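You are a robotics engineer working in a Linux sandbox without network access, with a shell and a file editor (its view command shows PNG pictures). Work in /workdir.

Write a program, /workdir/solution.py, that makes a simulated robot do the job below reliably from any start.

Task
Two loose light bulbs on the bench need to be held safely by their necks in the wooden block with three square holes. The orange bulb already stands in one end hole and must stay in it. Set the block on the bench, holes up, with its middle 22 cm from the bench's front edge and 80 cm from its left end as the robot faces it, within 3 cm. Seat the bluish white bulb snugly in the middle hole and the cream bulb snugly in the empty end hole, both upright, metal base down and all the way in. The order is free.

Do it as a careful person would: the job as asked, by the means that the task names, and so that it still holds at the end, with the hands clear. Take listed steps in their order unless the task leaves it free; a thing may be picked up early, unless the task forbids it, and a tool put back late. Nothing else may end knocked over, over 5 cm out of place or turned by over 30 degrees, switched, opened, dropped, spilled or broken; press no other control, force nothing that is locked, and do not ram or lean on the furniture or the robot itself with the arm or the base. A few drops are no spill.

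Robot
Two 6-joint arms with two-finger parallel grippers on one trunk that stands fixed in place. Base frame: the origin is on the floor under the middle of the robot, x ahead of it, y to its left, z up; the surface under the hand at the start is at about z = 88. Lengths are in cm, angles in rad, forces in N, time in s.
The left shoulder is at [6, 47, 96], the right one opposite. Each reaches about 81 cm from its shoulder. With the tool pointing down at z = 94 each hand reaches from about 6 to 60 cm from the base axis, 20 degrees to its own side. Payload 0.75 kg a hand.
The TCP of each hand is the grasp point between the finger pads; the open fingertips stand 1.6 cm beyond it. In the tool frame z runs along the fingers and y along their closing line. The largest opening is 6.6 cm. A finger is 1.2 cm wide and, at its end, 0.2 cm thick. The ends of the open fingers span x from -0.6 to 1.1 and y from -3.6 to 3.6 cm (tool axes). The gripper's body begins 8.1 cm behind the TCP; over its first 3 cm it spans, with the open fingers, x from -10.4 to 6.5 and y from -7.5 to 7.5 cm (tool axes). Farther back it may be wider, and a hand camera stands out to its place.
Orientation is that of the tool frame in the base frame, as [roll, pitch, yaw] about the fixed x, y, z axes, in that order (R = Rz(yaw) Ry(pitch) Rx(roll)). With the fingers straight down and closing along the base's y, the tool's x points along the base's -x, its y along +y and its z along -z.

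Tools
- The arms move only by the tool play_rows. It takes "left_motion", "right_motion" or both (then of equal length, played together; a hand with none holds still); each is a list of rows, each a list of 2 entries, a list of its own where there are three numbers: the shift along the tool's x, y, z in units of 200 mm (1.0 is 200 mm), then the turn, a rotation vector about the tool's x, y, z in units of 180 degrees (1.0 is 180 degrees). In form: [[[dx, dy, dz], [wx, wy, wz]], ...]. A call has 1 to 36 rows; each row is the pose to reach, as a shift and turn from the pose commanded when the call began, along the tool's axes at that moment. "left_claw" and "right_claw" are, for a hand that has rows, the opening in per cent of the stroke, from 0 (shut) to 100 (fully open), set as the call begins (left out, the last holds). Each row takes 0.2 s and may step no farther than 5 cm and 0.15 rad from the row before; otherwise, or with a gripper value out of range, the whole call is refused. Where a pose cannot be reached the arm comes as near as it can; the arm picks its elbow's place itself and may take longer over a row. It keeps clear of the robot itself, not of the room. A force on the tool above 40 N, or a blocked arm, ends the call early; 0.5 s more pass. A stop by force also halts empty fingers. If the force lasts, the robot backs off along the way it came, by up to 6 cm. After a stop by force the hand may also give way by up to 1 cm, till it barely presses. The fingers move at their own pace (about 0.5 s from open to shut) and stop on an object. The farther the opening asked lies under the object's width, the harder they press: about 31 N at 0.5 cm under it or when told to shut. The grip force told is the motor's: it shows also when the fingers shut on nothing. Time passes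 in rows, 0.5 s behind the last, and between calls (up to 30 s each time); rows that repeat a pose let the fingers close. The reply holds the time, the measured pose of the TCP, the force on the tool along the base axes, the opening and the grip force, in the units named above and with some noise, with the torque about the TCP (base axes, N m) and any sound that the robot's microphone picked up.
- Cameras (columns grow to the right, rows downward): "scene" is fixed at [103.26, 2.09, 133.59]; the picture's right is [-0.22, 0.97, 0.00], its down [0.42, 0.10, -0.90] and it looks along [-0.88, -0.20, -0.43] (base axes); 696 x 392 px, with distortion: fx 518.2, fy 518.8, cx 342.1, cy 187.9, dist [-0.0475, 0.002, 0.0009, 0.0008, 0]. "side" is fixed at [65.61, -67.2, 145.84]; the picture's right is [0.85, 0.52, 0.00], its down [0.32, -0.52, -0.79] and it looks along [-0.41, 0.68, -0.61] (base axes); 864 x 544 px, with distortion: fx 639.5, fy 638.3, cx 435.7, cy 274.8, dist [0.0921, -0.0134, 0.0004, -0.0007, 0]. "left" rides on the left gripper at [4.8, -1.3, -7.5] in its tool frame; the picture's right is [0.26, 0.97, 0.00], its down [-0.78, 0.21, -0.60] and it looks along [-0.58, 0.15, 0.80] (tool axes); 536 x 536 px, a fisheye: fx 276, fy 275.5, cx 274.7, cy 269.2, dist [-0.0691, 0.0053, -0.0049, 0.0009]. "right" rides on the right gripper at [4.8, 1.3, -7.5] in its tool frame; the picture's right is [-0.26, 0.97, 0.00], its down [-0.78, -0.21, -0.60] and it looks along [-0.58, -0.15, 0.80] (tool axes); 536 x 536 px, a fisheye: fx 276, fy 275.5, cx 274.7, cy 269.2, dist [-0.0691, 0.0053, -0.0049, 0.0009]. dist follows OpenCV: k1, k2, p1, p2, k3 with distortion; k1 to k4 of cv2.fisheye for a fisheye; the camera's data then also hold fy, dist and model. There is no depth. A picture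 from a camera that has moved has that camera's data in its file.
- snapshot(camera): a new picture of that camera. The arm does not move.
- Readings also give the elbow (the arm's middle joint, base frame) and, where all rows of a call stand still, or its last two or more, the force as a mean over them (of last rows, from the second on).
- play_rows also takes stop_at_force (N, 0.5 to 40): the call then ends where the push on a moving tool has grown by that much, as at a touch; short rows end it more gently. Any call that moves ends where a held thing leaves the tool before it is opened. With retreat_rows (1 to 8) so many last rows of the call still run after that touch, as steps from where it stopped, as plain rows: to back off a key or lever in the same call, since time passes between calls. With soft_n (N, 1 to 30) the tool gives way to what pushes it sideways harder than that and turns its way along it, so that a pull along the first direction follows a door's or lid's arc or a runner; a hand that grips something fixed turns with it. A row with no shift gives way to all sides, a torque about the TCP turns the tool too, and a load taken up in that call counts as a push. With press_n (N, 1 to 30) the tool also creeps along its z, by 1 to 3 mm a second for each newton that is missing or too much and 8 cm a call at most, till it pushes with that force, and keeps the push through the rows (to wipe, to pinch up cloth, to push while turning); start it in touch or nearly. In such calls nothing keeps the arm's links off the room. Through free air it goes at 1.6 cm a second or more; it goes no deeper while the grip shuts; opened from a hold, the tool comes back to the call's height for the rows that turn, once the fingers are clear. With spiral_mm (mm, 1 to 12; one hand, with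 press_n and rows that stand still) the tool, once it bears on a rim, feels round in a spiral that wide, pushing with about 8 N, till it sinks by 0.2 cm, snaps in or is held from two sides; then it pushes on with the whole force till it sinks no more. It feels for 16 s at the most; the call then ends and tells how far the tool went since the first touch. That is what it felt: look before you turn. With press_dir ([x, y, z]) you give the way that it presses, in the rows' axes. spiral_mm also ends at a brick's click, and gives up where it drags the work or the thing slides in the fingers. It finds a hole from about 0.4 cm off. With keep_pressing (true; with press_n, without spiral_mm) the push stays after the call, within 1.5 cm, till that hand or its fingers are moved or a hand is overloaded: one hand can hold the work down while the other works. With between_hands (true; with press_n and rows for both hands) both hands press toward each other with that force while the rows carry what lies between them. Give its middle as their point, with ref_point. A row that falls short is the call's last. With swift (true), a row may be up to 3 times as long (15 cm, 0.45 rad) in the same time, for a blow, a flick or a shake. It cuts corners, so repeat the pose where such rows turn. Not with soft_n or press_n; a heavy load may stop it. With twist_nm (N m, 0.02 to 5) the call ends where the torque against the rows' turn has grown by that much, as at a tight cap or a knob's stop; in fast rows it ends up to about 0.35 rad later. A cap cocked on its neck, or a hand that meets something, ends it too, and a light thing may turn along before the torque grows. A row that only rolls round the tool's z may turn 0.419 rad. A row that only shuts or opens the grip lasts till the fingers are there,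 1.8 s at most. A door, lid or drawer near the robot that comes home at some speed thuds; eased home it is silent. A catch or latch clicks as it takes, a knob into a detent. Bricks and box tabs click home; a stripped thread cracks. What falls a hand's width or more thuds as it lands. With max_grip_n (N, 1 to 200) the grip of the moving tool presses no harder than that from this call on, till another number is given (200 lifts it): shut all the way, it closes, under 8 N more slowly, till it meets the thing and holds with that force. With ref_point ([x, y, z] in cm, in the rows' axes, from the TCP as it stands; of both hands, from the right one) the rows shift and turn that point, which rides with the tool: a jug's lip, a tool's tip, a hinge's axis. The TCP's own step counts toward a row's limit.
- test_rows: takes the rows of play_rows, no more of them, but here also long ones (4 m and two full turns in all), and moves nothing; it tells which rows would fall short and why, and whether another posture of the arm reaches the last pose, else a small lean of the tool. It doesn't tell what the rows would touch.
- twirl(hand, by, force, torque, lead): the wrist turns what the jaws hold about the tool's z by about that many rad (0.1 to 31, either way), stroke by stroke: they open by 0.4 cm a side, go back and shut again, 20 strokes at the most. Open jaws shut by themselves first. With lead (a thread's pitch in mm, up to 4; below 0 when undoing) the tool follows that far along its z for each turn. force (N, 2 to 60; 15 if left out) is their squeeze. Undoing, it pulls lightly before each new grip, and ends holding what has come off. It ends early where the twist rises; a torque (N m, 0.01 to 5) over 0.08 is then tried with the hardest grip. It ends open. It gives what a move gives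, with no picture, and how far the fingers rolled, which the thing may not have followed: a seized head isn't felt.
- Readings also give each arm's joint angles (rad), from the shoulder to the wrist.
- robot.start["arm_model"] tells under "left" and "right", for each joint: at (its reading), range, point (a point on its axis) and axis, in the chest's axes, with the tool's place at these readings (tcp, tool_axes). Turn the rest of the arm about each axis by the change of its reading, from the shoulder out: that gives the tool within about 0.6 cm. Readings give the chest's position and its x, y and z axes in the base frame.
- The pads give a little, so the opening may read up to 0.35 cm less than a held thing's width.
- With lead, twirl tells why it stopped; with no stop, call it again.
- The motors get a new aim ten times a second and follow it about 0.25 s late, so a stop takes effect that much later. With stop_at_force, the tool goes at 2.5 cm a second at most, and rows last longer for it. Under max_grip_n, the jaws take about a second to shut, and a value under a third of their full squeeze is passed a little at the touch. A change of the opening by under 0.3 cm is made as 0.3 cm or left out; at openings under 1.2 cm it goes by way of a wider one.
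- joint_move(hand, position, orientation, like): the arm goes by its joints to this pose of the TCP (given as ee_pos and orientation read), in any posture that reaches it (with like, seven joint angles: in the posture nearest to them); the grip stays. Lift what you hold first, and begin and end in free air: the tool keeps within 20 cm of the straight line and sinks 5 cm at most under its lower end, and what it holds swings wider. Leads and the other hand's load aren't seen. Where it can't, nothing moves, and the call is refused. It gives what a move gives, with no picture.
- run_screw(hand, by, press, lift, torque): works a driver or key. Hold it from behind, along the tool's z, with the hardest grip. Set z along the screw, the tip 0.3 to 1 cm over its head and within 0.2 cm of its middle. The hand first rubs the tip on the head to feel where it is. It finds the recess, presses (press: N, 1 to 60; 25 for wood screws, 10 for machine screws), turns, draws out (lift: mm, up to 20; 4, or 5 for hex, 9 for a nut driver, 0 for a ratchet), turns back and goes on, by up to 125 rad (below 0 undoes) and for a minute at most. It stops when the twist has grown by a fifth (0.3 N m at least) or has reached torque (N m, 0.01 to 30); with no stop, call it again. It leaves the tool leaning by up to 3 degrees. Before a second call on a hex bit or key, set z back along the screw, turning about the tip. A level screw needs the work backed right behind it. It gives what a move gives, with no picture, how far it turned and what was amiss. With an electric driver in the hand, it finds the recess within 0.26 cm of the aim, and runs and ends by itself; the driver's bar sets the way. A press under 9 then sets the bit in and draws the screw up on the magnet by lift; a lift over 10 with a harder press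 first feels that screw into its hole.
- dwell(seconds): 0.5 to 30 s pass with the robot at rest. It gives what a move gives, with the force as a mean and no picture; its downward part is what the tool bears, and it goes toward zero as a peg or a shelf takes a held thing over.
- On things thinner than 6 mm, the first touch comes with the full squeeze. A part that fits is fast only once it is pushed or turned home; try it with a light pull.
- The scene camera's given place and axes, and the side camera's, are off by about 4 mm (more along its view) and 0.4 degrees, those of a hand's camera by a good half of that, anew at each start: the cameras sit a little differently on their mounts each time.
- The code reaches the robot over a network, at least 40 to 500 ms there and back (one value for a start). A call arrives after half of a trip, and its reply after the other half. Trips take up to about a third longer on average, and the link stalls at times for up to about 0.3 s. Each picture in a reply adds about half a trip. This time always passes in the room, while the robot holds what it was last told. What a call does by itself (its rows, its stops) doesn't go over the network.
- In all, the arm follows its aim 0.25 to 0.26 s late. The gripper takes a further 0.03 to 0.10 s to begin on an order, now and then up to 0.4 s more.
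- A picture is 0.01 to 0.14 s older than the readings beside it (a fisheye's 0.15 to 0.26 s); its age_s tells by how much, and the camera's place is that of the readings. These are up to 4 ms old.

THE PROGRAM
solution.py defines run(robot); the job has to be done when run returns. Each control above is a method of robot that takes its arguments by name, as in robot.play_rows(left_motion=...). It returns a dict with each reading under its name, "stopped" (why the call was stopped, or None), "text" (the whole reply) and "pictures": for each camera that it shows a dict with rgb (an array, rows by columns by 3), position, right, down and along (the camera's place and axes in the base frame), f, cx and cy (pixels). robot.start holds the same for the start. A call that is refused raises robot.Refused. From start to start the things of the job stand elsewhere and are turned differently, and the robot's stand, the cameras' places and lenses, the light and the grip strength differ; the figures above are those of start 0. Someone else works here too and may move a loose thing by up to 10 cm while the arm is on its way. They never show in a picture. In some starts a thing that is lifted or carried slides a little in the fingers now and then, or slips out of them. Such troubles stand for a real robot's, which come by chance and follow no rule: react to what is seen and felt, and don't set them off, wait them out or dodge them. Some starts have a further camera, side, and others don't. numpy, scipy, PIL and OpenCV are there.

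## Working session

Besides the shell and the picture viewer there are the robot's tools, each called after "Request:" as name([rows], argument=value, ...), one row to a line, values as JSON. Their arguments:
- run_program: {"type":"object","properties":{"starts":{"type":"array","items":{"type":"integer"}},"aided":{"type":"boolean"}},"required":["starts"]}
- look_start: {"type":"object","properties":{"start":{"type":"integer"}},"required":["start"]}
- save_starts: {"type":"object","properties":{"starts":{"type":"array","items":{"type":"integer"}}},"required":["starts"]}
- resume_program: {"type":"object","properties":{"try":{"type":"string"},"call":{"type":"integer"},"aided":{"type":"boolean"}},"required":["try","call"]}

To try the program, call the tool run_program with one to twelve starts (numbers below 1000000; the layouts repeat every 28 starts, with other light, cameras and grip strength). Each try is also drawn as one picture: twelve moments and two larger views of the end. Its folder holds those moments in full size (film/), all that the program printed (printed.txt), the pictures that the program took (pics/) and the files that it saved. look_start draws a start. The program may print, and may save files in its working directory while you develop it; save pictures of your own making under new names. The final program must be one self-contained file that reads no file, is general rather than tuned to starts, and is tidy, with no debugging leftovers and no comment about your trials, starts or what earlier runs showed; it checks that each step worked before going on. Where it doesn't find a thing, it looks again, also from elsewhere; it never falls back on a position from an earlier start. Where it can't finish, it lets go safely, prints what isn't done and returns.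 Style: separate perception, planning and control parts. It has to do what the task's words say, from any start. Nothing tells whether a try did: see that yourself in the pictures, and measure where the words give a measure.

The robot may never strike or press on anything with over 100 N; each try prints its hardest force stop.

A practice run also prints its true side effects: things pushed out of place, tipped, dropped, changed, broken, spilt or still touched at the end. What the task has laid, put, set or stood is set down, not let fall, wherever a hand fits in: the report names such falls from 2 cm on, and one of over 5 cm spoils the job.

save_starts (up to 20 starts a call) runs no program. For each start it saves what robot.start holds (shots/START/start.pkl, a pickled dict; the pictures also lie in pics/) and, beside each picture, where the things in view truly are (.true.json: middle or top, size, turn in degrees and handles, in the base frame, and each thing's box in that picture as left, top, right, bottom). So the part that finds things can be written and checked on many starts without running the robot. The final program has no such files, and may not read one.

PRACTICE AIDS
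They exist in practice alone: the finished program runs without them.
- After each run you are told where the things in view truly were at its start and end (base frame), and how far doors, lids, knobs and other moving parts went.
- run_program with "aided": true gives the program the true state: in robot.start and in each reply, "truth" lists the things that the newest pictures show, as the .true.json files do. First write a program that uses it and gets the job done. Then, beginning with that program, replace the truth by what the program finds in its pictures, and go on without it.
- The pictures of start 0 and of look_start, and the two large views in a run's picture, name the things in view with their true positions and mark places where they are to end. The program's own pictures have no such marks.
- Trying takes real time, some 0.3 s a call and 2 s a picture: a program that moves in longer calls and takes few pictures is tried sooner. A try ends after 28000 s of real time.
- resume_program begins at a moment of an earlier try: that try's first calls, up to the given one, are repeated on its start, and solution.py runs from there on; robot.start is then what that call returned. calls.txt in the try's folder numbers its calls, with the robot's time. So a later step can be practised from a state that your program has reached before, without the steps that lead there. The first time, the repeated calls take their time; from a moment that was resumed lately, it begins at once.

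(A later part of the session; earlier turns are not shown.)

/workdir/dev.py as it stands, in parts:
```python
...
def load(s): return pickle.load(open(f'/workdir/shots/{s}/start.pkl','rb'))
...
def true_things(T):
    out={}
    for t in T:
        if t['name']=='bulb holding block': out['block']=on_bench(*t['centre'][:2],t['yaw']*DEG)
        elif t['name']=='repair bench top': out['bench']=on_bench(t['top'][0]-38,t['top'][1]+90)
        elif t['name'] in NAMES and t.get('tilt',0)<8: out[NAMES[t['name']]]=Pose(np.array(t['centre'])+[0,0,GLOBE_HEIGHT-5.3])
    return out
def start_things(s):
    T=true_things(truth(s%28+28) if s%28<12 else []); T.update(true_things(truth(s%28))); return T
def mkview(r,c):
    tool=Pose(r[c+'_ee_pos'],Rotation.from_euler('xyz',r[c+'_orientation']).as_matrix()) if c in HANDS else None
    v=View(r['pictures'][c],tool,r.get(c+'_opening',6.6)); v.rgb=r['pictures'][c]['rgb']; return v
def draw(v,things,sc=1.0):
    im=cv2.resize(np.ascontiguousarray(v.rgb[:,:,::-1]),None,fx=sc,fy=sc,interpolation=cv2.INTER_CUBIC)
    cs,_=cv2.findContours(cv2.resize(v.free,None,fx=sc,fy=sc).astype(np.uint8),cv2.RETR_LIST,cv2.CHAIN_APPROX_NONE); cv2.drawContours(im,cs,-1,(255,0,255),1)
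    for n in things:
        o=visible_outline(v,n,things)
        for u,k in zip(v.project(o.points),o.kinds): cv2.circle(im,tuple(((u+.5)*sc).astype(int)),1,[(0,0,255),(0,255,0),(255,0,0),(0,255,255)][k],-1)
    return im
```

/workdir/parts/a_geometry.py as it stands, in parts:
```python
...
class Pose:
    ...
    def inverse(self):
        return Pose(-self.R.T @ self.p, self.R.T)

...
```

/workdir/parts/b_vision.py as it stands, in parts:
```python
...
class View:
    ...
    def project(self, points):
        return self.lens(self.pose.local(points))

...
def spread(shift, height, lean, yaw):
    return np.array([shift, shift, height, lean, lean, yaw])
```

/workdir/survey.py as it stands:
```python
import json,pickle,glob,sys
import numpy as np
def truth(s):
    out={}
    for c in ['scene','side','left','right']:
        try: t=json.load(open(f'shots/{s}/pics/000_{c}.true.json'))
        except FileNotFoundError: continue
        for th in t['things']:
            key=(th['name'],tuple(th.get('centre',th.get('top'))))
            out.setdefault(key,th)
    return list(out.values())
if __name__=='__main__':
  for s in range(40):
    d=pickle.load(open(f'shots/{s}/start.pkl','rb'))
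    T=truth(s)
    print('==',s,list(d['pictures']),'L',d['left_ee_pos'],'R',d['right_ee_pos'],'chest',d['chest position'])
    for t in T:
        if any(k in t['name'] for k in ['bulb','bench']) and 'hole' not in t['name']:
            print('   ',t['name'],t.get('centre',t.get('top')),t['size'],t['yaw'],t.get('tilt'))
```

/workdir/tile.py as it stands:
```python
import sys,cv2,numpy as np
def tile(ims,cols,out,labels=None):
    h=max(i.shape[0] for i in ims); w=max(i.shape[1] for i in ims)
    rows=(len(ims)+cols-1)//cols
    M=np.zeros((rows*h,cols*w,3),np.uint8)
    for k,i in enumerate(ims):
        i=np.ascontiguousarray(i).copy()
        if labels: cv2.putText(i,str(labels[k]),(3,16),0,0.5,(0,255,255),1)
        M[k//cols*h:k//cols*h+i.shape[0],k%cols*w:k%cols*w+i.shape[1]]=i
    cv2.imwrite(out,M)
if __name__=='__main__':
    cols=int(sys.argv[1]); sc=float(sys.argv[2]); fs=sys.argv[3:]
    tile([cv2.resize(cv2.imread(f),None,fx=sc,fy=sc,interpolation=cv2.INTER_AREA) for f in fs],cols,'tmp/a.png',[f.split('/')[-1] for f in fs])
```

```bash
cd /workdir && cat parts/b_vision.py && cat dev.py
```

```text
# ======================================================================================
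# Perception: pictures
# ======================================================================================

FISHEYE_FIELD = 1.05
FINGER_OUTLINE = np.array([  # x, y beyond the pad, z in the tool's frame
    [-0.8, -0.2, 1.9], [0.9, -0.2, 1.9], [-0.8, 0.5, 1.9], [0.9, 0.5, 1.9],
    [-3.0, 0.2, -5.5], [3.0, 0.2, -5.5], [-3.0, 2.9, -4.5], [3.0, 2.9, -4.5]])


class View:
    """A picture with its camera. Its channels are brightness, warmth (red less blue) and
    greenness, all relative to the bench top, which takes out the light and the colour cast."""

    def __init__(self, picture, tool=None, opening=FULL_OPENING):
        axes = np.column_stack([picture[key] for key in ("right", "down", "along")])
        self.told = Pose(picture["position"], Rotation.from_matrix(axes).as_matrix())
        self.pose = self.told
        self.tool = tool
        self.focal = np.array([picture["f"], picture.get("fy", picture["f"])], float)
        self.centre = np.array([picture["cx"], picture["cy"]], float)
        self.dist = np.array(picture.get("dist", np.zeros(5)), float)
        self.fisheye = picture.get("model") == "fisheye"
        rgb = np.asarray(picture["rgb"], np.float32)
        self.free = self._free_pixels(rgb.shape[:2], opening)
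        red, green, blue = cv2.split(rgb / self._bench_colour(rgb))
        self.image = cv2.merge([(red + green + blue) / 3, red - blue, green - (red + blue) / 2])

    def lens(self, points):
        """Pixels of points that are given in the camera's frame; far off where out of sight."""
        x, y, z = np.moveaxis(points, -1, 0)
        radius = np.maximum(np.hypot(x, y), 1e-9)
        angle = np.arctan2(radius, z)
        if self.fisheye:
            scale = angle * np.polyval([*self.dist[3::-1], 1], angle ** 2) / radius
            flat = np.stack([x * scale, y * scale], -1)
        else:
            k1, k2, p1, p2, k3 = self.dist
            a, b = x / np.maximum(z, 1e-6), y / np.maximum(z, 1e-6)
            r2 = a * a + b * b
            scale = np.polyval([k3, k2, k1, 1], np.minimum(r2, 4))
            flat = np.stack([a * scale + 2 * p1 * a * b + p2 * (r2 + 2 * a * a),
                             b * scale + 2 * p2 * a * b + p1 * (r2 + 2 * b * b)], -1)
        in_front = angle < (1.5 if self.fisheye else 1.0)
        return np.where(in_front[..., None], flat * self.focal + self.centre, -1e4)

    def project(self, points):
        return self.lens(self.pose.local(points))

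    def sees(self, pixels):
        return sample(self.free, pixels) > 0.99

    def true_tool(self):
        """Where the tool truly is, going by the camera's fitted pose."""
        return self.pose @ self.told.inverse() @ self.tool

    def _free_pixels(self, shape, opening):
        """1 where the picture shows the room, 0 on its border and on the fingers."""
        free = np.zeros(shape, np.float32)
        free[2:-2, 2:-2] = 1
        if self.fisheye:
            rim = self.lens(np.array([np.sin(FISHEYE_FIELD), 0, np.cos(FISHEYE_FIELD)]))
            rows, columns = np.indices(shape)
            free *= np.hypot(columns - self.centre[0], rows - self.centre[1]) < rim[0] - self.centre[0]
        if self.tool is not None:
            a, b = np.triu_indices(len(FINGER_OUTLINE), 1)
            wires = np.linspace(FINGER_OUTLINE[a], FINGER_OUTLINE[b], 12).reshape(-1, 3)
            for side in (-1, 1):
                pixels = self.project(self.tool.place((wires + [0, opening / 2, 0]) * [1, side, 1]))
                cv2.fillConvexPoly(free, cv2.convexHull(pixels[pixels[:, 0] > -1e3].astype(np.int32)), 0)
        return free

    def _bench_colour(self, rgb):
        """The colour of the bright, grey stretches at the bench's level in front of the robot."""
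        pixels = self.project(level_grid((24, 64), (-60, 90), 0.7, BENCH_Z).reshape(-1, 3))
        pixels = pixels[self.sees(pixels)]
        if len(pixels) < 20:
            return np.full(3, 175, np.float32)
        colours = sample(rgb, pixels)
        greyness = colours.sum(1) * (1 - 2.5 * np.ptp(colours, axis=1) / (colours.max(1) + 1))
        return np.median(colours[greyness >= np.percentile(greyness, 55)], axis=0) + 1


def sample(image, pixels):
    """The image's values at any array of pixel positions; 0 outside the image."""
    pixels = np.asarray(pixels, np.float32)
    flat = pixels.reshape(-1, 2)
    padded = np.pad(flat, ((0, 512 - len(flat) % 512), (0, 0))).reshape(-1, 512, 2)
    values = cv2.remap(image, padded, None, cv2.INTER_LINEAR)
    return values.reshape(-1, *image.shape[2:])[:len(flat)].reshape(pixels.shape[:-1] + image.shape[2:])


def level_grid(x_span, y_span, step, z):
    x, y = np.meshgrid(np.arange(*x_span, step), np.arange(*y_span, step), indexing="ij")
    return np.stack([x, y, np.full(x.shape, z)], -1)


def woodiness(colours):
    """From 0 for the bench and the white bulbs to 1 for wood, lit or shaded."""
    return np.clip((colours[..., 1] / (colours[..., 0] + 0.03) - 0.2) / 0.25, 0, 1)


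# ======================================================================================
# Perception: outlines of the things, and fitting them to a picture's edges
# ======================================================================================

ANY_EDGE, WOOD_EDGE, BRIGHT_EDGE, DARK_LINE = range(4)
CHANNEL_WEIGHTS = np.array([1.0, 1.5, 3.0], np.float32)


@dataclass
class Outline:
    """Points on a thing's visible edges, a direction across each edge, and what each looks like.
    The direction points to the wooden or brighter side."""
    points: np.ndarray
    across: np.ndarray
    kinds: np.ndarray

    def __getitem__(self, chosen):
        return Outline(self.points[chosen], self.across[chosen], self.kinds[chosen])


def hit_block(block, eye, rays):
    """How far each ray runs till it meets the block; infinite where it misses."""
    start, heading = block.local(eye), rays @ block.R + 1e-12
    planes = (BLOCK_BOXES[None] - start) / heading[:, None, None]
    enter, leave = planes.min(2).max(2), planes.max(2).min(2)
    return np.where((enter < leave) & (enter > 0), enter, np.inf).min(1)


def hit_balls(balls, eye, rays):
    """How far each ray runs till it meets one of the balls; infinite where it misses."""
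    offsets = balls[:, :3] - eye
    along = rays @ offsets.T
    depth = balls[:, 3] ** 2 - (norm(offsets) ** 2 - along ** 2)
    reached = np.where((depth > 0) & (along > 0), along - np.sqrt(np.abs(depth)), np.inf)
    return reached.min(1, initial=np.inf)


def block_outline(block, eye):
    """The block's silhouette, and the rims of the collars' bright tops."""
    points = block.place(BLOCK_EDGES[0])
    distance = norm(points - eye)
    across = unit(np.cross(points - eye, BLOCK_EDGES[1] @ block.R.T))
    wood, top, met = [], [], []
    for side in (1, -1):
        rays = unit(points + side * 0.08 * across - eye)
        reach = hit_block(block, eye, rays)
        wood.append(np.isfinite(reach))
        reach = np.where(wood[-1], reach, 1e3)
        top.append(np.abs(block.local(eye + rays * reach[:, None])[:, 2] - BLOCK_HEIGHT) < 1e-3)
        met.append(reach - distance)
    silhouette = wood[0] != wood[1]
    visible = (np.abs(np.minimum(*met)) < 0.45) & (silhouette | (top[0] != top[1]))
    sign = np.where(np.where(silhouette, wood[0], top[0]), 1.0, -1.0)
    return Outline(points, across * sign[:, None], np.where(silhouette, WOOD_EDGE, BRIGHT_EDGE))[visible]


def bulb_outline(bulb, eye):
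    """A bulb's silhouette and the dark ring above its base."""
    here = bulb.local(eye)
    range_, height = max(np.hypot(*here[:2]), 1e-6), here[2] + GLOBE_HEIGHT
    facing = azimuth_of(here)

    def on_wall(heights, radii, angles):
        out = np.column_stack([np.cos(facing + angles), np.sin(facing + angles), 0 * angles])
        return out * np.c_[radii] + np.outer(heights - GLOBE_HEIGHT, UP), out

    to_eye, distance = unit(here), max(norm(here), GLOBE + 0.1)
    angles = np.linspace(0, 2 * np.pi, 48, endpoint=False)
    out = np.column_stack([np.cos(angles), np.sin(angles), 0 * angles]) @ turn_onto(UP, to_eye).T
    globe = GLOBE * (out * np.sqrt(1 - (GLOBE / distance) ** 2) + to_eye * GLOBE / distance)
    parts = [(globe, out)]

    heights = np.r_[np.linspace(0.5, BASE_LENGTH - 0.3, 7), np.linspace(NECK[0, 0] + 0.3, NECK[-1, 0], 12)]
    on_neck = heights > BASE_LENGTH
    radii = np.where(on_neck, np.interp(heights, *NECK.T), BASE_RADIUS)
    slopes = on_neck * (np.interp(heights + 0.1, *NECK.T) - np.interp(heights - 0.1, *NECK.T)) / 0.2
    cosine = (radii + slopes * (height - heights)) / range_
    grazed = np.abs(cosine) < 1
    for side in (1, -1):
        wall, out = on_wall(heights[grazed], radii[grazed], side * np.arccos(cosine[grazed]))
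        parts.append((wall, out - np.outer(slopes[grazed], UP)))

    arc = np.linspace(-1.1, 1.1, 10)
    for level_, radius, angles in ((0.05, BASE_RADIUS - 0.1, arc + np.pi * (height < 0)),
                                   (BASE_LENGTH, BASE_RADIUS, arc)):
        rim, out = on_wall(np.full(10, level_), np.full(10, radius), angles)
        parts.append((rim, np.cross(rim - here, np.cross(UP, out))))

    points, across = (np.concatenate(column) for column in zip(*parts))
    index = np.arange(len(points))
    kinds = np.where(index >= len(points) - 10, DARK_LINE, ANY_EDGE)
    balls, rays = bulb_balls(Pose([0, 0, 0])), unit(points - here)
    globe_reach = hit_balls(balls[:1] - [0, 0, 0, 0.1], here, rays)
    hidden = np.where(index < len(globe), np.isfinite(hit_balls(balls[1:], here, rays)),
                      np.where(kinds == DARK_LINE, globe_reach < norm(points - here), np.isfinite(globe_reach)))
    return Outline(bulb.place(points), unit(across) @ bulb.R.T, kinds)[~hidden]


def bench_outline(bench, eye):
    """The bench top's front edge and left end; its frame lies in the corner between them."""
    front, end = np.arange(1.0, 150.0, 0.8), np.arange(1.0, 30.0, 0.5)
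    points = np.concatenate([np.outer(front, [0, -1, 0]), np.outer(end, [1, 0, 0])])
    across = np.concatenate([np.tile([1, 0, 0], (len(front), 1)), np.tile([0, -1, 0], (len(end), 1))])
    return Outline(bench.place(points), across @ bench.R.T, np.full(len(points), BRIGHT_EDGE))


OUTLINE_OF = {"block": block_outline, "bench": bench_outline}


def visible_outline(view, name, things):
    """The part of a thing's outline that neither the fingers nor the other things hide."""
    eye = view.pose.p
    outline = OUTLINE_OF.get(name, bulb_outline)(things[name], eye)
    outline = outline[view.sees(view.project(outline.points))]
    rays, distance = unit(outline.points - eye), norm(outline.points - eye)
    clear = np.ones(len(rays), bool)
    for other, pose in things.items():
        if other == "block" != name:
            clear &= hit_block(pose, eye, rays) > distance - 0.1
        elif other not in (name, "block", "bench"):
            clear &= hit_balls(bulb_balls(pose) + [0, 0, 0, 0.2], eye, rays) > distance
    return outline[clear]


def pixel_normals(view, outline):
    """The outline's pixels, and the unit normals of its edges in the picture."""
    pixels = view.project(outline.points)
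    along = np.cross(unit(outline.points - view.pose.p), outline.across)
    if np.any(outline.kinds == BRIGHT_EDGE):
        along = np.where(np.abs(outline.across[:, 2:]) < 1e-6, np.cross(UP, outline.across), along)
    normals = unit(view.project(outline.points + 0.01 * along) - pixels)[:, ::-1] * [1, -1]
    side = np.sum(normals * (view.project(outline.points + 0.01 * outline.across) - pixels), 1)
    return pixels, normals * np.where(side < 0, -1, 1)[:, None]


def find_edges(view, pixels, normals, kinds, reach):
    """For each outline point: how far along its normal the picture's edge lies, and how clear it is."""
    offsets = np.arange(-reach - 4, reach + 5, dtype=float)
    lines = pixels[:, None] + offsets[:, None] * normals[:, None]
    sideways = (normals[:, ::-1] * [1, -1])[:, None]
    profile = sum(sample(view.image, lines + k * sideways) for k in (-2, -1, 0, 1, 2)) / 5
    slope = ndimage.gaussian_filter1d(profile, 1.0, axis=1, order=1)
    trough = ndimage.gaussian_filter1d(profile[..., 0], 1.2, axis=1, order=2)
    wood_gain = ndimage.gaussian_filter1d(woodiness(profile), 2.0, axis=1, order=1)
    strength = np.choose(kinds[:, None], [
        norm(slope * CHANNEL_WEIGHTS) / 0.012,
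        (slope[..., 1] - 0.5 * slope[..., 0]) * (wood_gain > 0.04) / 0.04,
        slope[..., 0] / 0.025,
        trough / 0.012])
    before, peak, after = strength[:, 3:-5], strength[:, 4:-4], strength[:, 5:-3]
    open_view = ndimage.minimum_filter1d(view.sees(lines), 5, axis=1)[:, 4:-4]
    clearness = np.where((peak >= before) & (peak > after) & (peak > 0.3) & open_view, peak / (1 + np.abs(peak)), 0)
    best = np.argmax(clearness * np.exp(-0.5 * (offsets[4:-4] / reach) ** 2), 1)
    before, peak, after, clearness = (a[np.arange(len(best)), best] for a in (before, peak, after, clearness))
    return best - reach + 0.5 * (after - before) / np.maximum(2 * peak - before - after, 1e-6) * (clearness > 0), clearness


def edge_terms(view, name, things, reach):
    """What the picture's edges ask of a thing: its outline's points, how each point's pixel moves
    across its edge with the point, and each edge's offset and clearness."""
    outline = visible_outline(view, name, things)
    if not len(outline.points):
        return np.zeros((0, 3)), np.zeros((0, 3)), np.zeros(0), np.zeros(0)
    pixels, normals = pixel_normals(view, outline)
    offsets, clearness = find_edges(view, pixels, normals, outline.kinds, reach)
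    moved = view.project(outline.points[:, None] + 0.01 * np.eye(3)) - pixels[:, None]
    return outline.points, np.sum(moved * normals[:, None], 2) / 0.01, offsets, clearness


def fit(view, things, spreads, reaches=(6, 4, 3, 3)):
    """Move the things named in spreads, and the "camera" if named, till the outlines lie on the
    picture's edges. spreads gives each one's uncertainty in shift and turn, which holds it back.
    Returns the fitted things; the view's pose is changed in place."""
    names = list(spreads)
    poses = {**things, "camera": view.pose}
    priors = dict(poses)
    stiffness = 1 / np.concatenate([spreads[name] for name in names]) ** 2
    for reach in reaches:
        current = {name: poses[name] for name in things}
        rows, offsets, weights = [], [], []
        for name in (name for name in names if name != "camera"):
            points, gradient, offset, clearness = edge_terms(view, name, current, reach)
            row = np.zeros((len(points), len(names), 6))
            for moved, sign in ((name, 1), ("camera", -1)):
                if moved in names:
                    row[:, names.index(moved)] = sign * np.hstack([gradient, np.cross(points - poses[moved].p, gradient)])
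            rows.append(row.reshape(len(points), 6 * len(names)))
            offsets.append(offset)
            weights.append(clearness)
        rows, offsets, weights = np.concatenate(rows), np.concatenate(offsets), np.concatenate(weights)
        drift = np.concatenate([poses[name] - priors[name] for name in names])
        step = np.zeros(len(drift))
        for tolerance in (reach, reach * 0.5, reach * 0.35, reach * 0.35):
            trust = weights / (1 + ((offsets - rows @ step) / tolerance) ** 2) / (1.2 + 0.3 * reach) ** 2
            step = np.linalg.solve((rows.T * trust) @ rows + np.diag(stiffness),
                                   (rows.T * trust) @ offsets - stiffness * drift)
        for name, change in zip(names, step.reshape(-1, 6)):
            poses[name] = poses[name] + change
        view.pose = poses["camera"]
    return {name: poses[name] for name in things}


def support(view, name, things):
    """The share of a thing's visible outline that lies on edges, and the number of its points."""
    points, gradient, offsets, clearness = edge_terms(view, name, things, 5)
    tolerance = 1.2 + 0.07 * norm(gradient)
    return (np.mean((np.abs(offsets) < tolerance) & (clearness > 0)) if len(points) else 0.0), len(points)


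def spread(shift, height, lean, yaw):
    return np.array([shift, shift, height, lean, lean, yaw])
import pickle,json,glob,sys,os,time
exec(''.join(open(f).read() for f in sorted(glob.glob('/workdir/parts/[a-z]_*.py'))))
from survey import truth
from tile import tile
def load(s): return pickle.load(open(f'/workdir/shots/{s}/start.pkl','rb'))
NAMES={'warm white bulb':'cream','daylight bulb':'bluish','amber bulb':'orange'}
def true_things(T):
    out={}
    for t in T:
        if t['name']=='bulb holding block': out['block']=on_bench(*t['centre'][:2],t['yaw']*DEG)
        elif t['name']=='repair bench top': out['bench']=on_bench(t['top'][0]-38,t['top'][1]+90)
        elif t['name'] in NAMES and t.get('tilt',0)<8: out[NAMES[t['name']]]=Pose(np.array(t['centre'])+[0,0,GLOBE_HEIGHT-5.3])
    return out
def start_things(s):
    T=true_things(truth(s%28+28) if s%28<12 else []); T.update(true_things(truth(s%28))); return T
def mkview(r,c):
    tool=Pose(r[c+'_ee_pos'],Rotation.from_euler('xyz',r[c+'_orientation']).as_matrix()) if c in HANDS else None
    v=View(r['pictures'][c],tool,r.get(c+'_opening',6.6)); v.rgb=r['pictures'][c]['rgb']; return v
def draw(v,things,sc=1.0):
    im=cv2.resize(np.ascontiguousarray(v.rgb[:,:,::-1]),None,fx=sc,fy=sc,interpolation=cv2.INTER_CUBIC)
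    cs,_=cv2.findContours(cv2.resize(v.free,None,fx=sc,fy=sc).astype(np.uint8),cv2.RETR_LIST,cv2.CHAIN_APPROX_NONE); cv2.drawContours(im,cs,-1,(255,0,255),1)
    for n in things:
        o=visible_outline(v,n,things)
        for u,k in zip(v.project(o.points),o.kinds): cv2.circle(im,tuple(((u+.5)*sc).astype(int)),1,[(0,0,255),(0,255,0),(255,0,0),(0,255,255)][k],-1)
    return im
```

```bash
cd /workdir && cat explib.py survey.py common.py tile.py t1.py t2.py; ls runs
```

```text
import numpy as np, pickle, time
from scipy.spatial.transform import Rotation as Ro
SH={'left':np.array([6,47,96.]),'right':np.array([6,-47,96.])}
def toolR(az,tilt,roll=0):
    return Ro.from_euler('z',az).as_matrix()@Ro.from_euler('y',-tilt).as_matrix()@np.diag([-1,1,-1.])@Ro.from_euler('z',roll).as_matrix()
class Dev:
    def __init__(s,robot):
        s.r=robot; s.last=robot.start; s.n=0; s.v=False; s.log=[]
    def pose(s,h): return np.array(s.last[h+'_ee_pos']),Ro.from_euler('xyz',s.last[h+'_orientation']).as_matrix()
    def keep(s,tag,rep):
        s.last={**s.last,**rep}; s.log.append((tag,s.last)); return rep
    def move(s,h,p,R=None,step=3.,hold=1,claw=None,**kw):
        p0,R0=s.pose(h); R=R0 if R is None else R
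        d=R0.T@(np.array(p)-p0); w=Ro.from_matrix(R0.T@R).as_rotvec()
        n=int(max(1,np.ceil(np.linalg.norm(d)/step),np.ceil(np.linalg.norm(w)/0.13)))
        rows=[[list(d*k/n/20),list(w*k/n/np.pi)] for k in range(1,n+1)]; rows+=[rows[-1]]*hold
        a={h+'_motion':rows,**kw}
        if claw is not None: a[h+'_claw']=claw
        t=time.time(); rep=s.keep('move',s.r.play_rows(**a))
        p1,R1=s.pose(h)
        if s.v: print(f"{h} n{n} t{rep['time_s']} to {np.round(p,2)} err {np.round(p1-p,2)} rot {np.round(np.degrees(Ro.from_matrix(R1@R.T).as_rotvec()),1)} F {rep[h+'_force']} op {rep[h+'_opening']} gf {rep[h+'_grasp_force']} stop {rep['stopped']} pics {list(rep['pictures'])} real {time.time()-t:.1f}")
        return rep
    def goto(s,h,p,R,it=2,**kw):
        for i in range(it): rep=s.move(h,p,R,**kw)
        return rep
    def snap(s,c,tag=''):
        return s.keep('snap '+c+' '+tag,s.r.snapshot(camera=c))
    def save(s): pickle.dump([('start',s.r.start)]+s.log,open('log.pkl','wb'))
def thing(rep,name):
    T=rep['truth']
    for t in T:
        if t['name']==name: return t
import json,pickle,glob,sys
import numpy as np
def truth(s):
    out={}
    for c in ['scene','side','left','right']:
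        try: t=json.load(open(f'shots/{s}/pics/000_{c}.true.json'))
        except FileNotFoundError: continue
        for th in t['things']:
            key=(th['name'],tuple(th.get('centre',th.get('top'))))
            out.setdefault(key,th)
    return list(out.values())
if __name__=='__main__':
  for s in range(40):
    d=pickle.load(open(f'shots/{s}/start.pkl','rb'))
    T=truth(s)
    print('==',s,list(d['pictures']),'L',d['left_ee_pos'],'R',d['right_ee_pos'],'chest',d['chest position'])
    for t in T:
        if any(k in t['name'] for k in ['bulb','bench']) and 'hole' not in t['name']:
            print('   ',t['name'],t.get('centre',t.get('top')),t['size'],t['yaw'],t.get('tilt'))
import pickle,cv2,numpy as np,json
from survey import truth
def load(s): return pickle.load(open(f'shots/{s}/start.pkl','rb'))
def project(cam,P):
    P=np.atleast_2d(np.asarray(P,float))-np.asarray(cam['position'])
    x,y,z=P@np.asarray(cam['right']),P@np.asarray(cam['down']),P@np.asarray(cam['along'])
    d=cam['dist']
    if cam['model']=='fisheye':
        r=np.hypot(x,y); th=np.arctan2(r,z)
        td=th*(1+d[0]*th**2+d[1]*th**4+d[2]*th**6+d[3]*th**8)
        u,v=x/r*td,y/r*td
    else:
        a,b=x/z,y/z; r2=a*a+b*b; k=1+d[0]*r2+d[1]*r2*r2+d[4]*r2**3
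        u=a*k+2*d[2]*a*b+d[3]*(r2+2*a*a); v=b*k+d[2]*(r2+2*b*b)+2*d[3]*a*b
    return np.stack([cam['f']*u+cam['cx'],cam['fy']*v+cam['cy']],-1)
import sys,cv2,numpy as np
def tile(ims,cols,out,labels=None):
    h=max(i.shape[0] for i in ims); w=max(i.shape[1] for i in ims)
    rows=(len(ims)+cols-1)//cols
    M=np.zeros((rows*h,cols*w,3),np.uint8)
    for k,i in enumerate(ims):
        i=np.ascontiguousarray(i).copy()
        if labels: cv2.putText(i,str(labels[k]),(3,16),0,0.5,(0,255,255),1)
        M[k//cols*h:k//cols*h+i.shape[0],k%cols*w:k%cols*w+i.shape[1]]=i
    cv2.imwrite(out,M)
if __name__=='__main__':
    cols=int(sys.argv[1]); sc=float(sys.argv[2]); fs=sys.argv[3:]
    tile([cv2.resize(cv2.imread(f),None,fx=sc,fy=sc,interpolation=cv2.INTER_AREA) for f in fs],cols,'tmp/a.png',[f.split('/')[-1] for f in fs])
from dev import *
ims=[];lab=[]
for s in (4,20,23,1):
  L=pickle.load(open(f'runs/008_start{s}/log.pkl','rb')); T0=start_things(s); err={}
  for tag,r in L:
    if not tag.startswith('snap') or 'scene' in tag or 'corner' in tag: continue
    c=tag.split()[1]; v=mkview(r,c); T={**T0,**true_things(r['truth'])}; T.pop('bench',0)
    t=time.time()
    if c in err: v.pose=v.told@err[c]
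    sp={'camera':spread(1,1,4*DEG,4*DEG),**{n:spread(.05,.05,.001,.001) for n in T}}
    held={'right':'cream','left':'bluish'}[c]
    if tag.split()[2] in('held','above','above2','in'): sp[held]=spread(.3,.3,2*DEG,.001)
    F=fit(v,T,sp,(24,20,16,12,8,6,4,3,3))
    err[c]=v.told.inverse()@v.pose
    d=v.true_tool()-v.tool
    print(s,tag[5:].ljust(13),'tcp',np.round(d[:3],2),'rot',np.round(d[3:]/DEG,1),'tool',np.round(v.tool.R.T@d[3:]/DEG,1),{n[:3]:(round(float(a),2),b) for n in F for a,b in [support(v,n,F)] if b},f'{time.time()-t:.1f}s')
    if s==20 and tag.split()[2] in('far','near','above2'): ims.append(draw(v,F)); lab.append(tag)
tile(ims,3,'tmp/a.png',lab)
from dev import *
for s in (4,20,23,1):
  L=pickle.load(open(f'runs/008_start{s}/log.pkl','rb')); T0=start_things(s); err={}
  for tag,r in L:
    if not tag.startswith('snap') or 'scene' in tag or 'corner' in tag: continue
    c=tag.split()[1]; v=mkview(r,c); T={**T0,**true_things(r['truth'])}; T.pop('bench',0)
    if c in err: v.pose=v.told@err[c]
    sp={'camera':spread(1,1,3*DEG,3*DEG),**{n:spread(.05,.05,.001,.001) for n in T}}
    held={'right':'cream','left':'bluish'}[c]; ish=tag.split()[2] in('held','above','above2')
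    if ish: sp[held]=spread(1,1,4*DEG,.001)
    F=fit(v,T,sp,(24,20,16,12,8,6,4,3,3) if c not in err else (10,8,6,4,3,3))
    err[c]=v.told.inverse()@v.pose
    if ish:
        b=v.true_tool().inverse()@F[held]; mid=F[held].p-F[held].z*(GLOBE_HEIGHT-5.3)
        tt=[t for t in r['truth'] if NAMES.get(t['name'])==held][0]
        print(s,tag[5:].ljust(13),'in tool',b.p.round(2),'foot',foot_of(b).round(2),'lean',round(F[held].lean/DEG,1),tt['tilt'],'mid err',(mid-tt['centre']).round(2))
003_start15
004_start0
005_start0
006_start0
007_start0
008_start1
008_start20
008_start23
008_start4
009_start2
009_start3
```

```bash
cd /workdir && python3 tile.py 2 0.9 shots/4/pics/000_scene.png shots/4/pics/000_side.png shots/4/pics/000_left.png shots/4/pics/000_right.png; ls shots/4/pics; python3 - <<'E'
from dev import *
for s in range(28):
    T=start_things(s)
    b=T['bench'].p
    print(s,'goal',np.round([b[0]+22,b[1]-80],1),{k:np.round(v.p[:2],1).tolist() for k,v in T.items() if k in('block','cream','bluish')}, round(T['block'].yaw/DEG))
d=load(0)
print(d['arm_model'])
E
```

```text
000_left.json
000_left.png
000_left.true.json
000_right.json
000_right.png
000_right.true.json
000_scene.json
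000_scene.png
000_scene.true.json
000_side.json
000_side.png
000_side.true.json
0 goal [47. -5.] {'block': [52.4, -17.2], 'bluish': [39.7, -0.8], 'cream': [37.6, -27.9]} 90
1 goal [47.  5.] {'block': [45.8, -7.2], 'bluish': [43.0, 21.3], 'cream': [32.8, -24.1]} 90
2 goal [52.  0.] {'block': [57.5, -14.2], 'bluish': [45.9, 3.5], 'cream': [43.2, -31.7]} 90
3 goal [47.  5.] {'block': [50.5, -16.3], 'bluish': [35.4, 26.3], 'cream': [31.9, -19.5]} 90
4 goal [47. 15.] {'block': [43.4, -7.4], 'bluish': [38.2, 14.0], 'cream': [33.8, -13.4]} 90
5 goal [47. -5.] {'block': [48.8, -20.8], 'bluish': [42.4, 10.8], 'cream': [34.6, -27.5]} 90
6 goal [52. -5.] {'block': [56.4, -25.5], 'bluish': [52.6, 16.3], 'cream': [44.5, -27.5]} 90
7 goal [52.  5.] {'block': [60.2, -22.6], 'bluish': [41.5, 7.7], 'cream': [44.4, -29.7]} 90
8 goal [52. -5.] {'block': [50.6, -15.0], 'bluish': [41.7, -1.4], 'cream': [48.8, -33.3]} 90
9 goal [47. -5.] {'block': [41.8, -14.9], 'bluish': [31.6, 5.9], 'cream': [27.6, -27.1]} 90
10 goal [52.  0.] {'block': [54.3, -17.6], 'bluish': [44.5, 14.3], 'cream': [40.9, -26.5]} 90
11 goal [57.  0.] {'block': [59.8, -11.3], 'bluish': [42.2, 17.4], 'cream': [49.5, -17.1]} 90
12 goal [47. 15.] {'block': [47.8, 0.5], 'bluish': [33.0, 11.6], 'cream': [46.0, -19.3]} 90
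13 goal [47. -5.] {'block': [56.3, -26.9], 'bluish': [41.5, 12.6], 'cream': [33.3, -29.8]} 90
14 goal [57. -5.] {'block': [56.7, -16.7], 'bluish': [53.7, 8.3], 'cream': [49.8, -37.7]} 90
15 goal [52.  0.] {'block': [43.9, -28.5], 'bluish': [34.7, 2.3], 'cream': [33.4, -36.5]} 90
16 goal [52.  5.] {'block': [52.4, -11.6], 'bluish': [39.1, 7.3], 'cream': [35.9, -13.2]} 90
17 goal [47.  5.] {'block': [52.9, -10.2], 'bluish': [28.0, 11.2], 'cream': [29.5, -17.8]} 90
18 goal [52.  0.] {'block': [50.1, -13.5], 'bluish': [37.5, 8.3], 'cream': [40.8, -27.3]} 90
19 goal [52.  0.] {'block': [45.9, -19.0], 'bluish': [41.5, 1.7], 'cream': [33.5, -27.8]} 90
20 goal [52. 10.] {'block': [49.1, -2.1], 'bluish': [45.5, 15.2], 'cream': [42.4, -18.8]} 90
21 goal [52. 10.] {'block': [56.8, -6.7], 'bluish': [35.2, 15.1], 'cream': [35.8, -11.3]} 90
22 goal [47.  5.] {'block': [53.3, -4.4], 'bluish': [31.8, 19.8], 'cream': [46.5, -21.9]} 90
23 goal [47.  5.] {'block': [49.7, -9.0], 'bluish': [45.3, 14.4], 'cream': [35.5, -24.3]} 90
24 goal [57. -5.] {'block': [59.4, -12.9], 'bluish': [45.9, -0.1], 'cream': [51.8, -33.6]} 90
25 goal [47. -5.] {'block': [52.6, -16.9], 'bluish': [46.0, 17.4], 'cream': [41.5, -23.0]} 90
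26 goal [52.  5.] {'block': [60.9, -9.4], 'bluish': [46.2, 16.7], 'cream': [49.0, -21.8]} 90
27 goal [47.  5.] {'block': [53.5, -8.9], 'bluish': [50.3, 23.5], 'cream': [43.0, -19.5]} 90
{'left': {'at': [1.11055, 0.81786, 0.0, 0.23981, 0.00297, 2.09614, 1.10881], 'range': [[-3.05433, 3.05433], [-1.81514, 1.22173], [0.0, 0.0], [0.03491, 3.10669], [-3.05433, 3.05433], [-1.8326, 2.19911], [-3.05433, 3.05433]], 'point': [[6.0, 47.0, -4.81], [6.0, 47.0, 0.0], [6.0, 47.0, 0.0], [17.53, 23.74, 16.17], [25.27, 8.13, 25.99], [29.14, 0.32, 30.9], [29.06, 0.42, 20.42]], 'axis': [[0.0, 0.0, -1.0], [0.8959, 0.4442, 0.0], [0.0, 0.0, 0.0], [0.8959, 0.4442, 0.0], [-0.387, 0.7805, -0.4909], [0.8966, 0.4429, -0.0025], [0.0077, -0.0097, 0.9999]], 'slides': [False, False, False, False, False, False, False], 'tcp': [28.99, 0.52, 10.92], 'tool_axes': [[-1.0, 0.0024, 0.0069], [0.0025, 1.0, 0.0097], [-0.0069, 0.0097, -0.9999]]}, 'right': {'at': [0.66811, -0.03648, 0.0, 1.4954, -0.00035, 1.69122, 0.66724], 'range': [[-3.05433, 3.05433], [-1.81514, 1.22173], [0.0, 0.0], [0.03491, 3.10669], [-3.05433, 3.05433], [-1.8326, 2.19911], [-3.05433, 3.05433]], 'point': [[6.0, -47.0, -4.8], [6.0, -47.0, 0.0], [6.0, -47.0, 0.0], [9.81, -43.99, 30.2], [25.42, -31.68, 32.43], [33.22, -25.52, 33.54], [33.15, -25.58, 23.07]], 'axis': [[0.0, 0.0, 1.0], [-0.6195, 0.785, 0.0], [0.0, 0.0, 0.0], [-0.6195, 0.785, 0.0], [0.7801, 0.6156, 0.1116], [-0.6195, 0.785, -0.0004], [-0.0066, -0.0056, -1.0]], 'slides': [False, False, False, False, False, False, False], 'tcp': [33.09, -25.63, 13.57], 'tool_axes': [[-1.0, 0.0, 0.0058], [-0.0001, 1.0, -0.0056], [-0.0058, -0.0056, -1.0]]}}
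```

View /workdir/tmp/a.png

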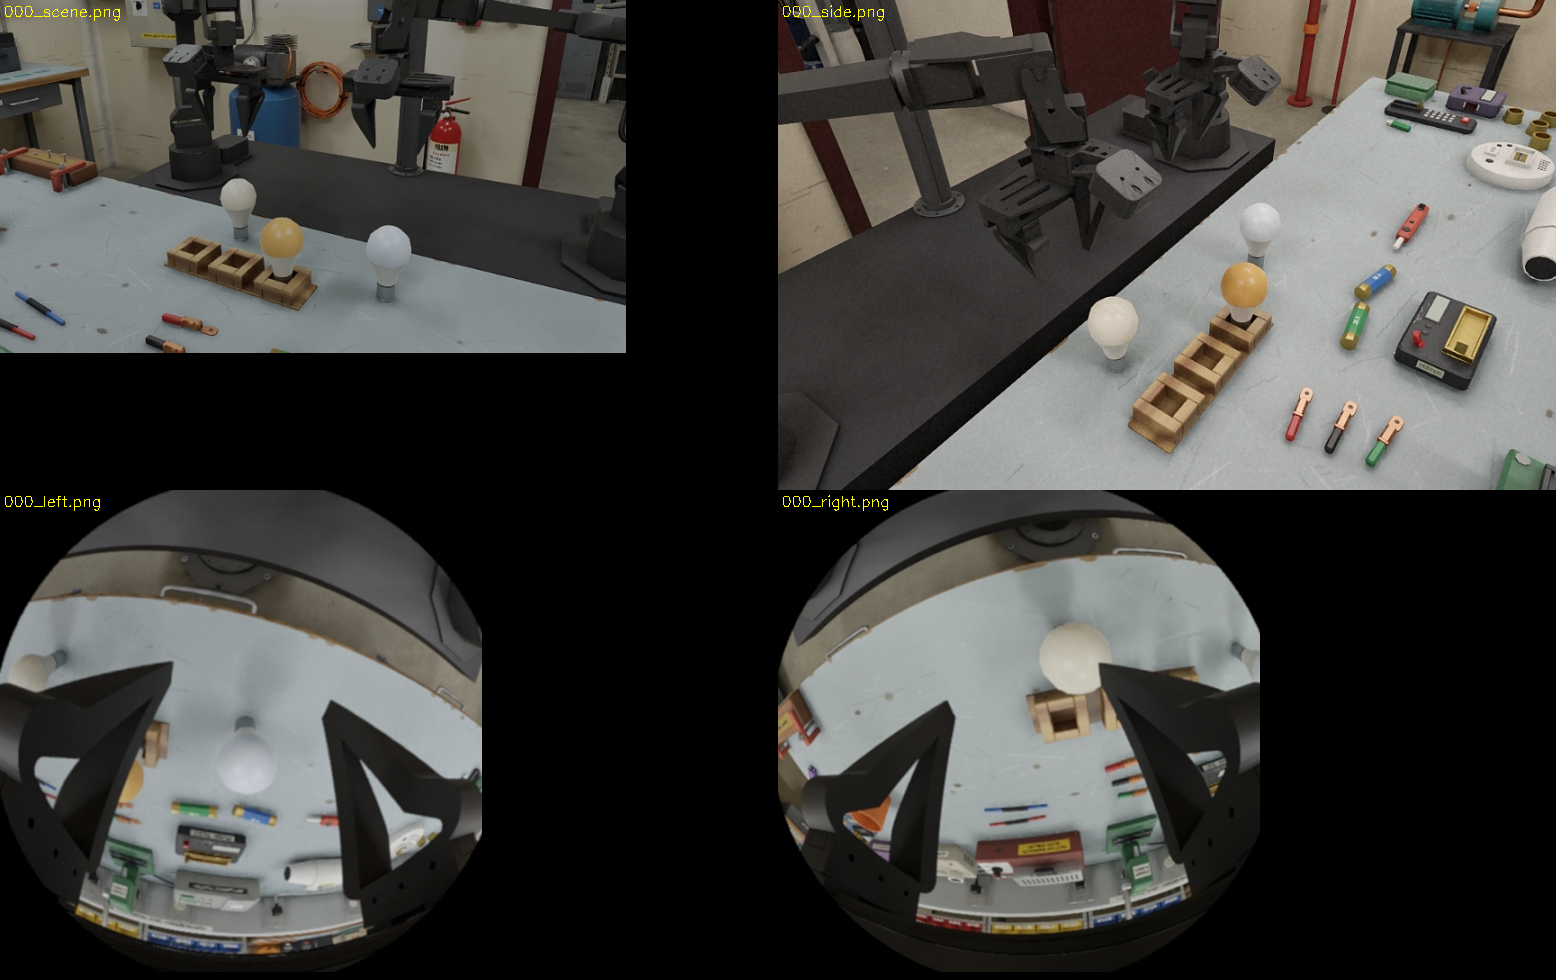

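```bash
cd /workdir && cat > t3.py <<'E'
from dev import *
print([t for t in truth(0) if 'bulb' in t['name']][:4])
import collections
res=collections.defaultdict(list); ims=[]
for s in (4,20,23,1):
  L=pickle.load(open(f'runs/008_start{s}/log.pkl','rb')); T0=start_things(s); err={}
  for tag,r in L:
    if not tag.startswith('snap') or 'scene' in tag or 'corner' in tag: continue
    c=tag.split()[1]; v=mkview(r,c); T={**T0,**true_things(r['truth'])}; T.pop('bench',0)
    if c in err: v.pose=v.told@err[c]
    sp={'camera':spread(1,1,3*DEG,3*DEG),**{n:spread(.05,.05,.001,.001) for n in T}}
    held={'right':'cream','left':'bluish'}[c]; ish=tag.split()[2] in('held','above','above2','in')
    if ish: sp[held]=spread(.3,.3,2*DEG,.001)
    F=fit(v,T,sp,(24,20,16,12,8,6,4,3,3) if c not in err else (10,8,6,4,3,3))
    err[c]=v.told.inverse()@v.pose
    if tag.split()[2] in('near','around','above2') and s in(20,1) and c=='right':
        im=draw(v,F,2); u=(v.project(F[held].p-3*UP)*2).astype(int); im=np.pad(im,((300,300),(300,300),(0,0))); ims.append(im[u[1]:u[1]+600,u[0]+60:u[0]+540])
tile(ims,3,'tmp/a.png')
E
python3 t3.py
```

```text
[{'name': 'bulb holding block', 'centre': [52.4, -17.2, 89.4], 'size': [24.0, 6.0, 2.8], 'yaw': 90.0, 'tilt': 0, 'foot_top_z': [88.0, 90.8], 'box': [191, 283, 377, 354]}, {'name': 'daylight bulb', 'centre': [39.7, -0.8, 93.3], 'size': [5.6, 5.6, 10.6], 'yaw': -15.0, 'tilt': 0, 'foot_top_z': [88.0, 98.6], 'box': [400, 217, 442, 289]}, {'name': 'middle bulb block hole', 'top': [52.4, -17.2, 88.5], 'size': [3.1, 3.1], 'yaw': 90.0}, {'name': 'warm white bulb', 'centre': [37.6, -27.9, 93.3], 'size': [5.6, 5.6, 10.6], 'yaw': -86.0, 'tilt': 0, 'foot_top_z': [88.0, 98.6], 'box': [227, 191, 266, 258]}]
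```

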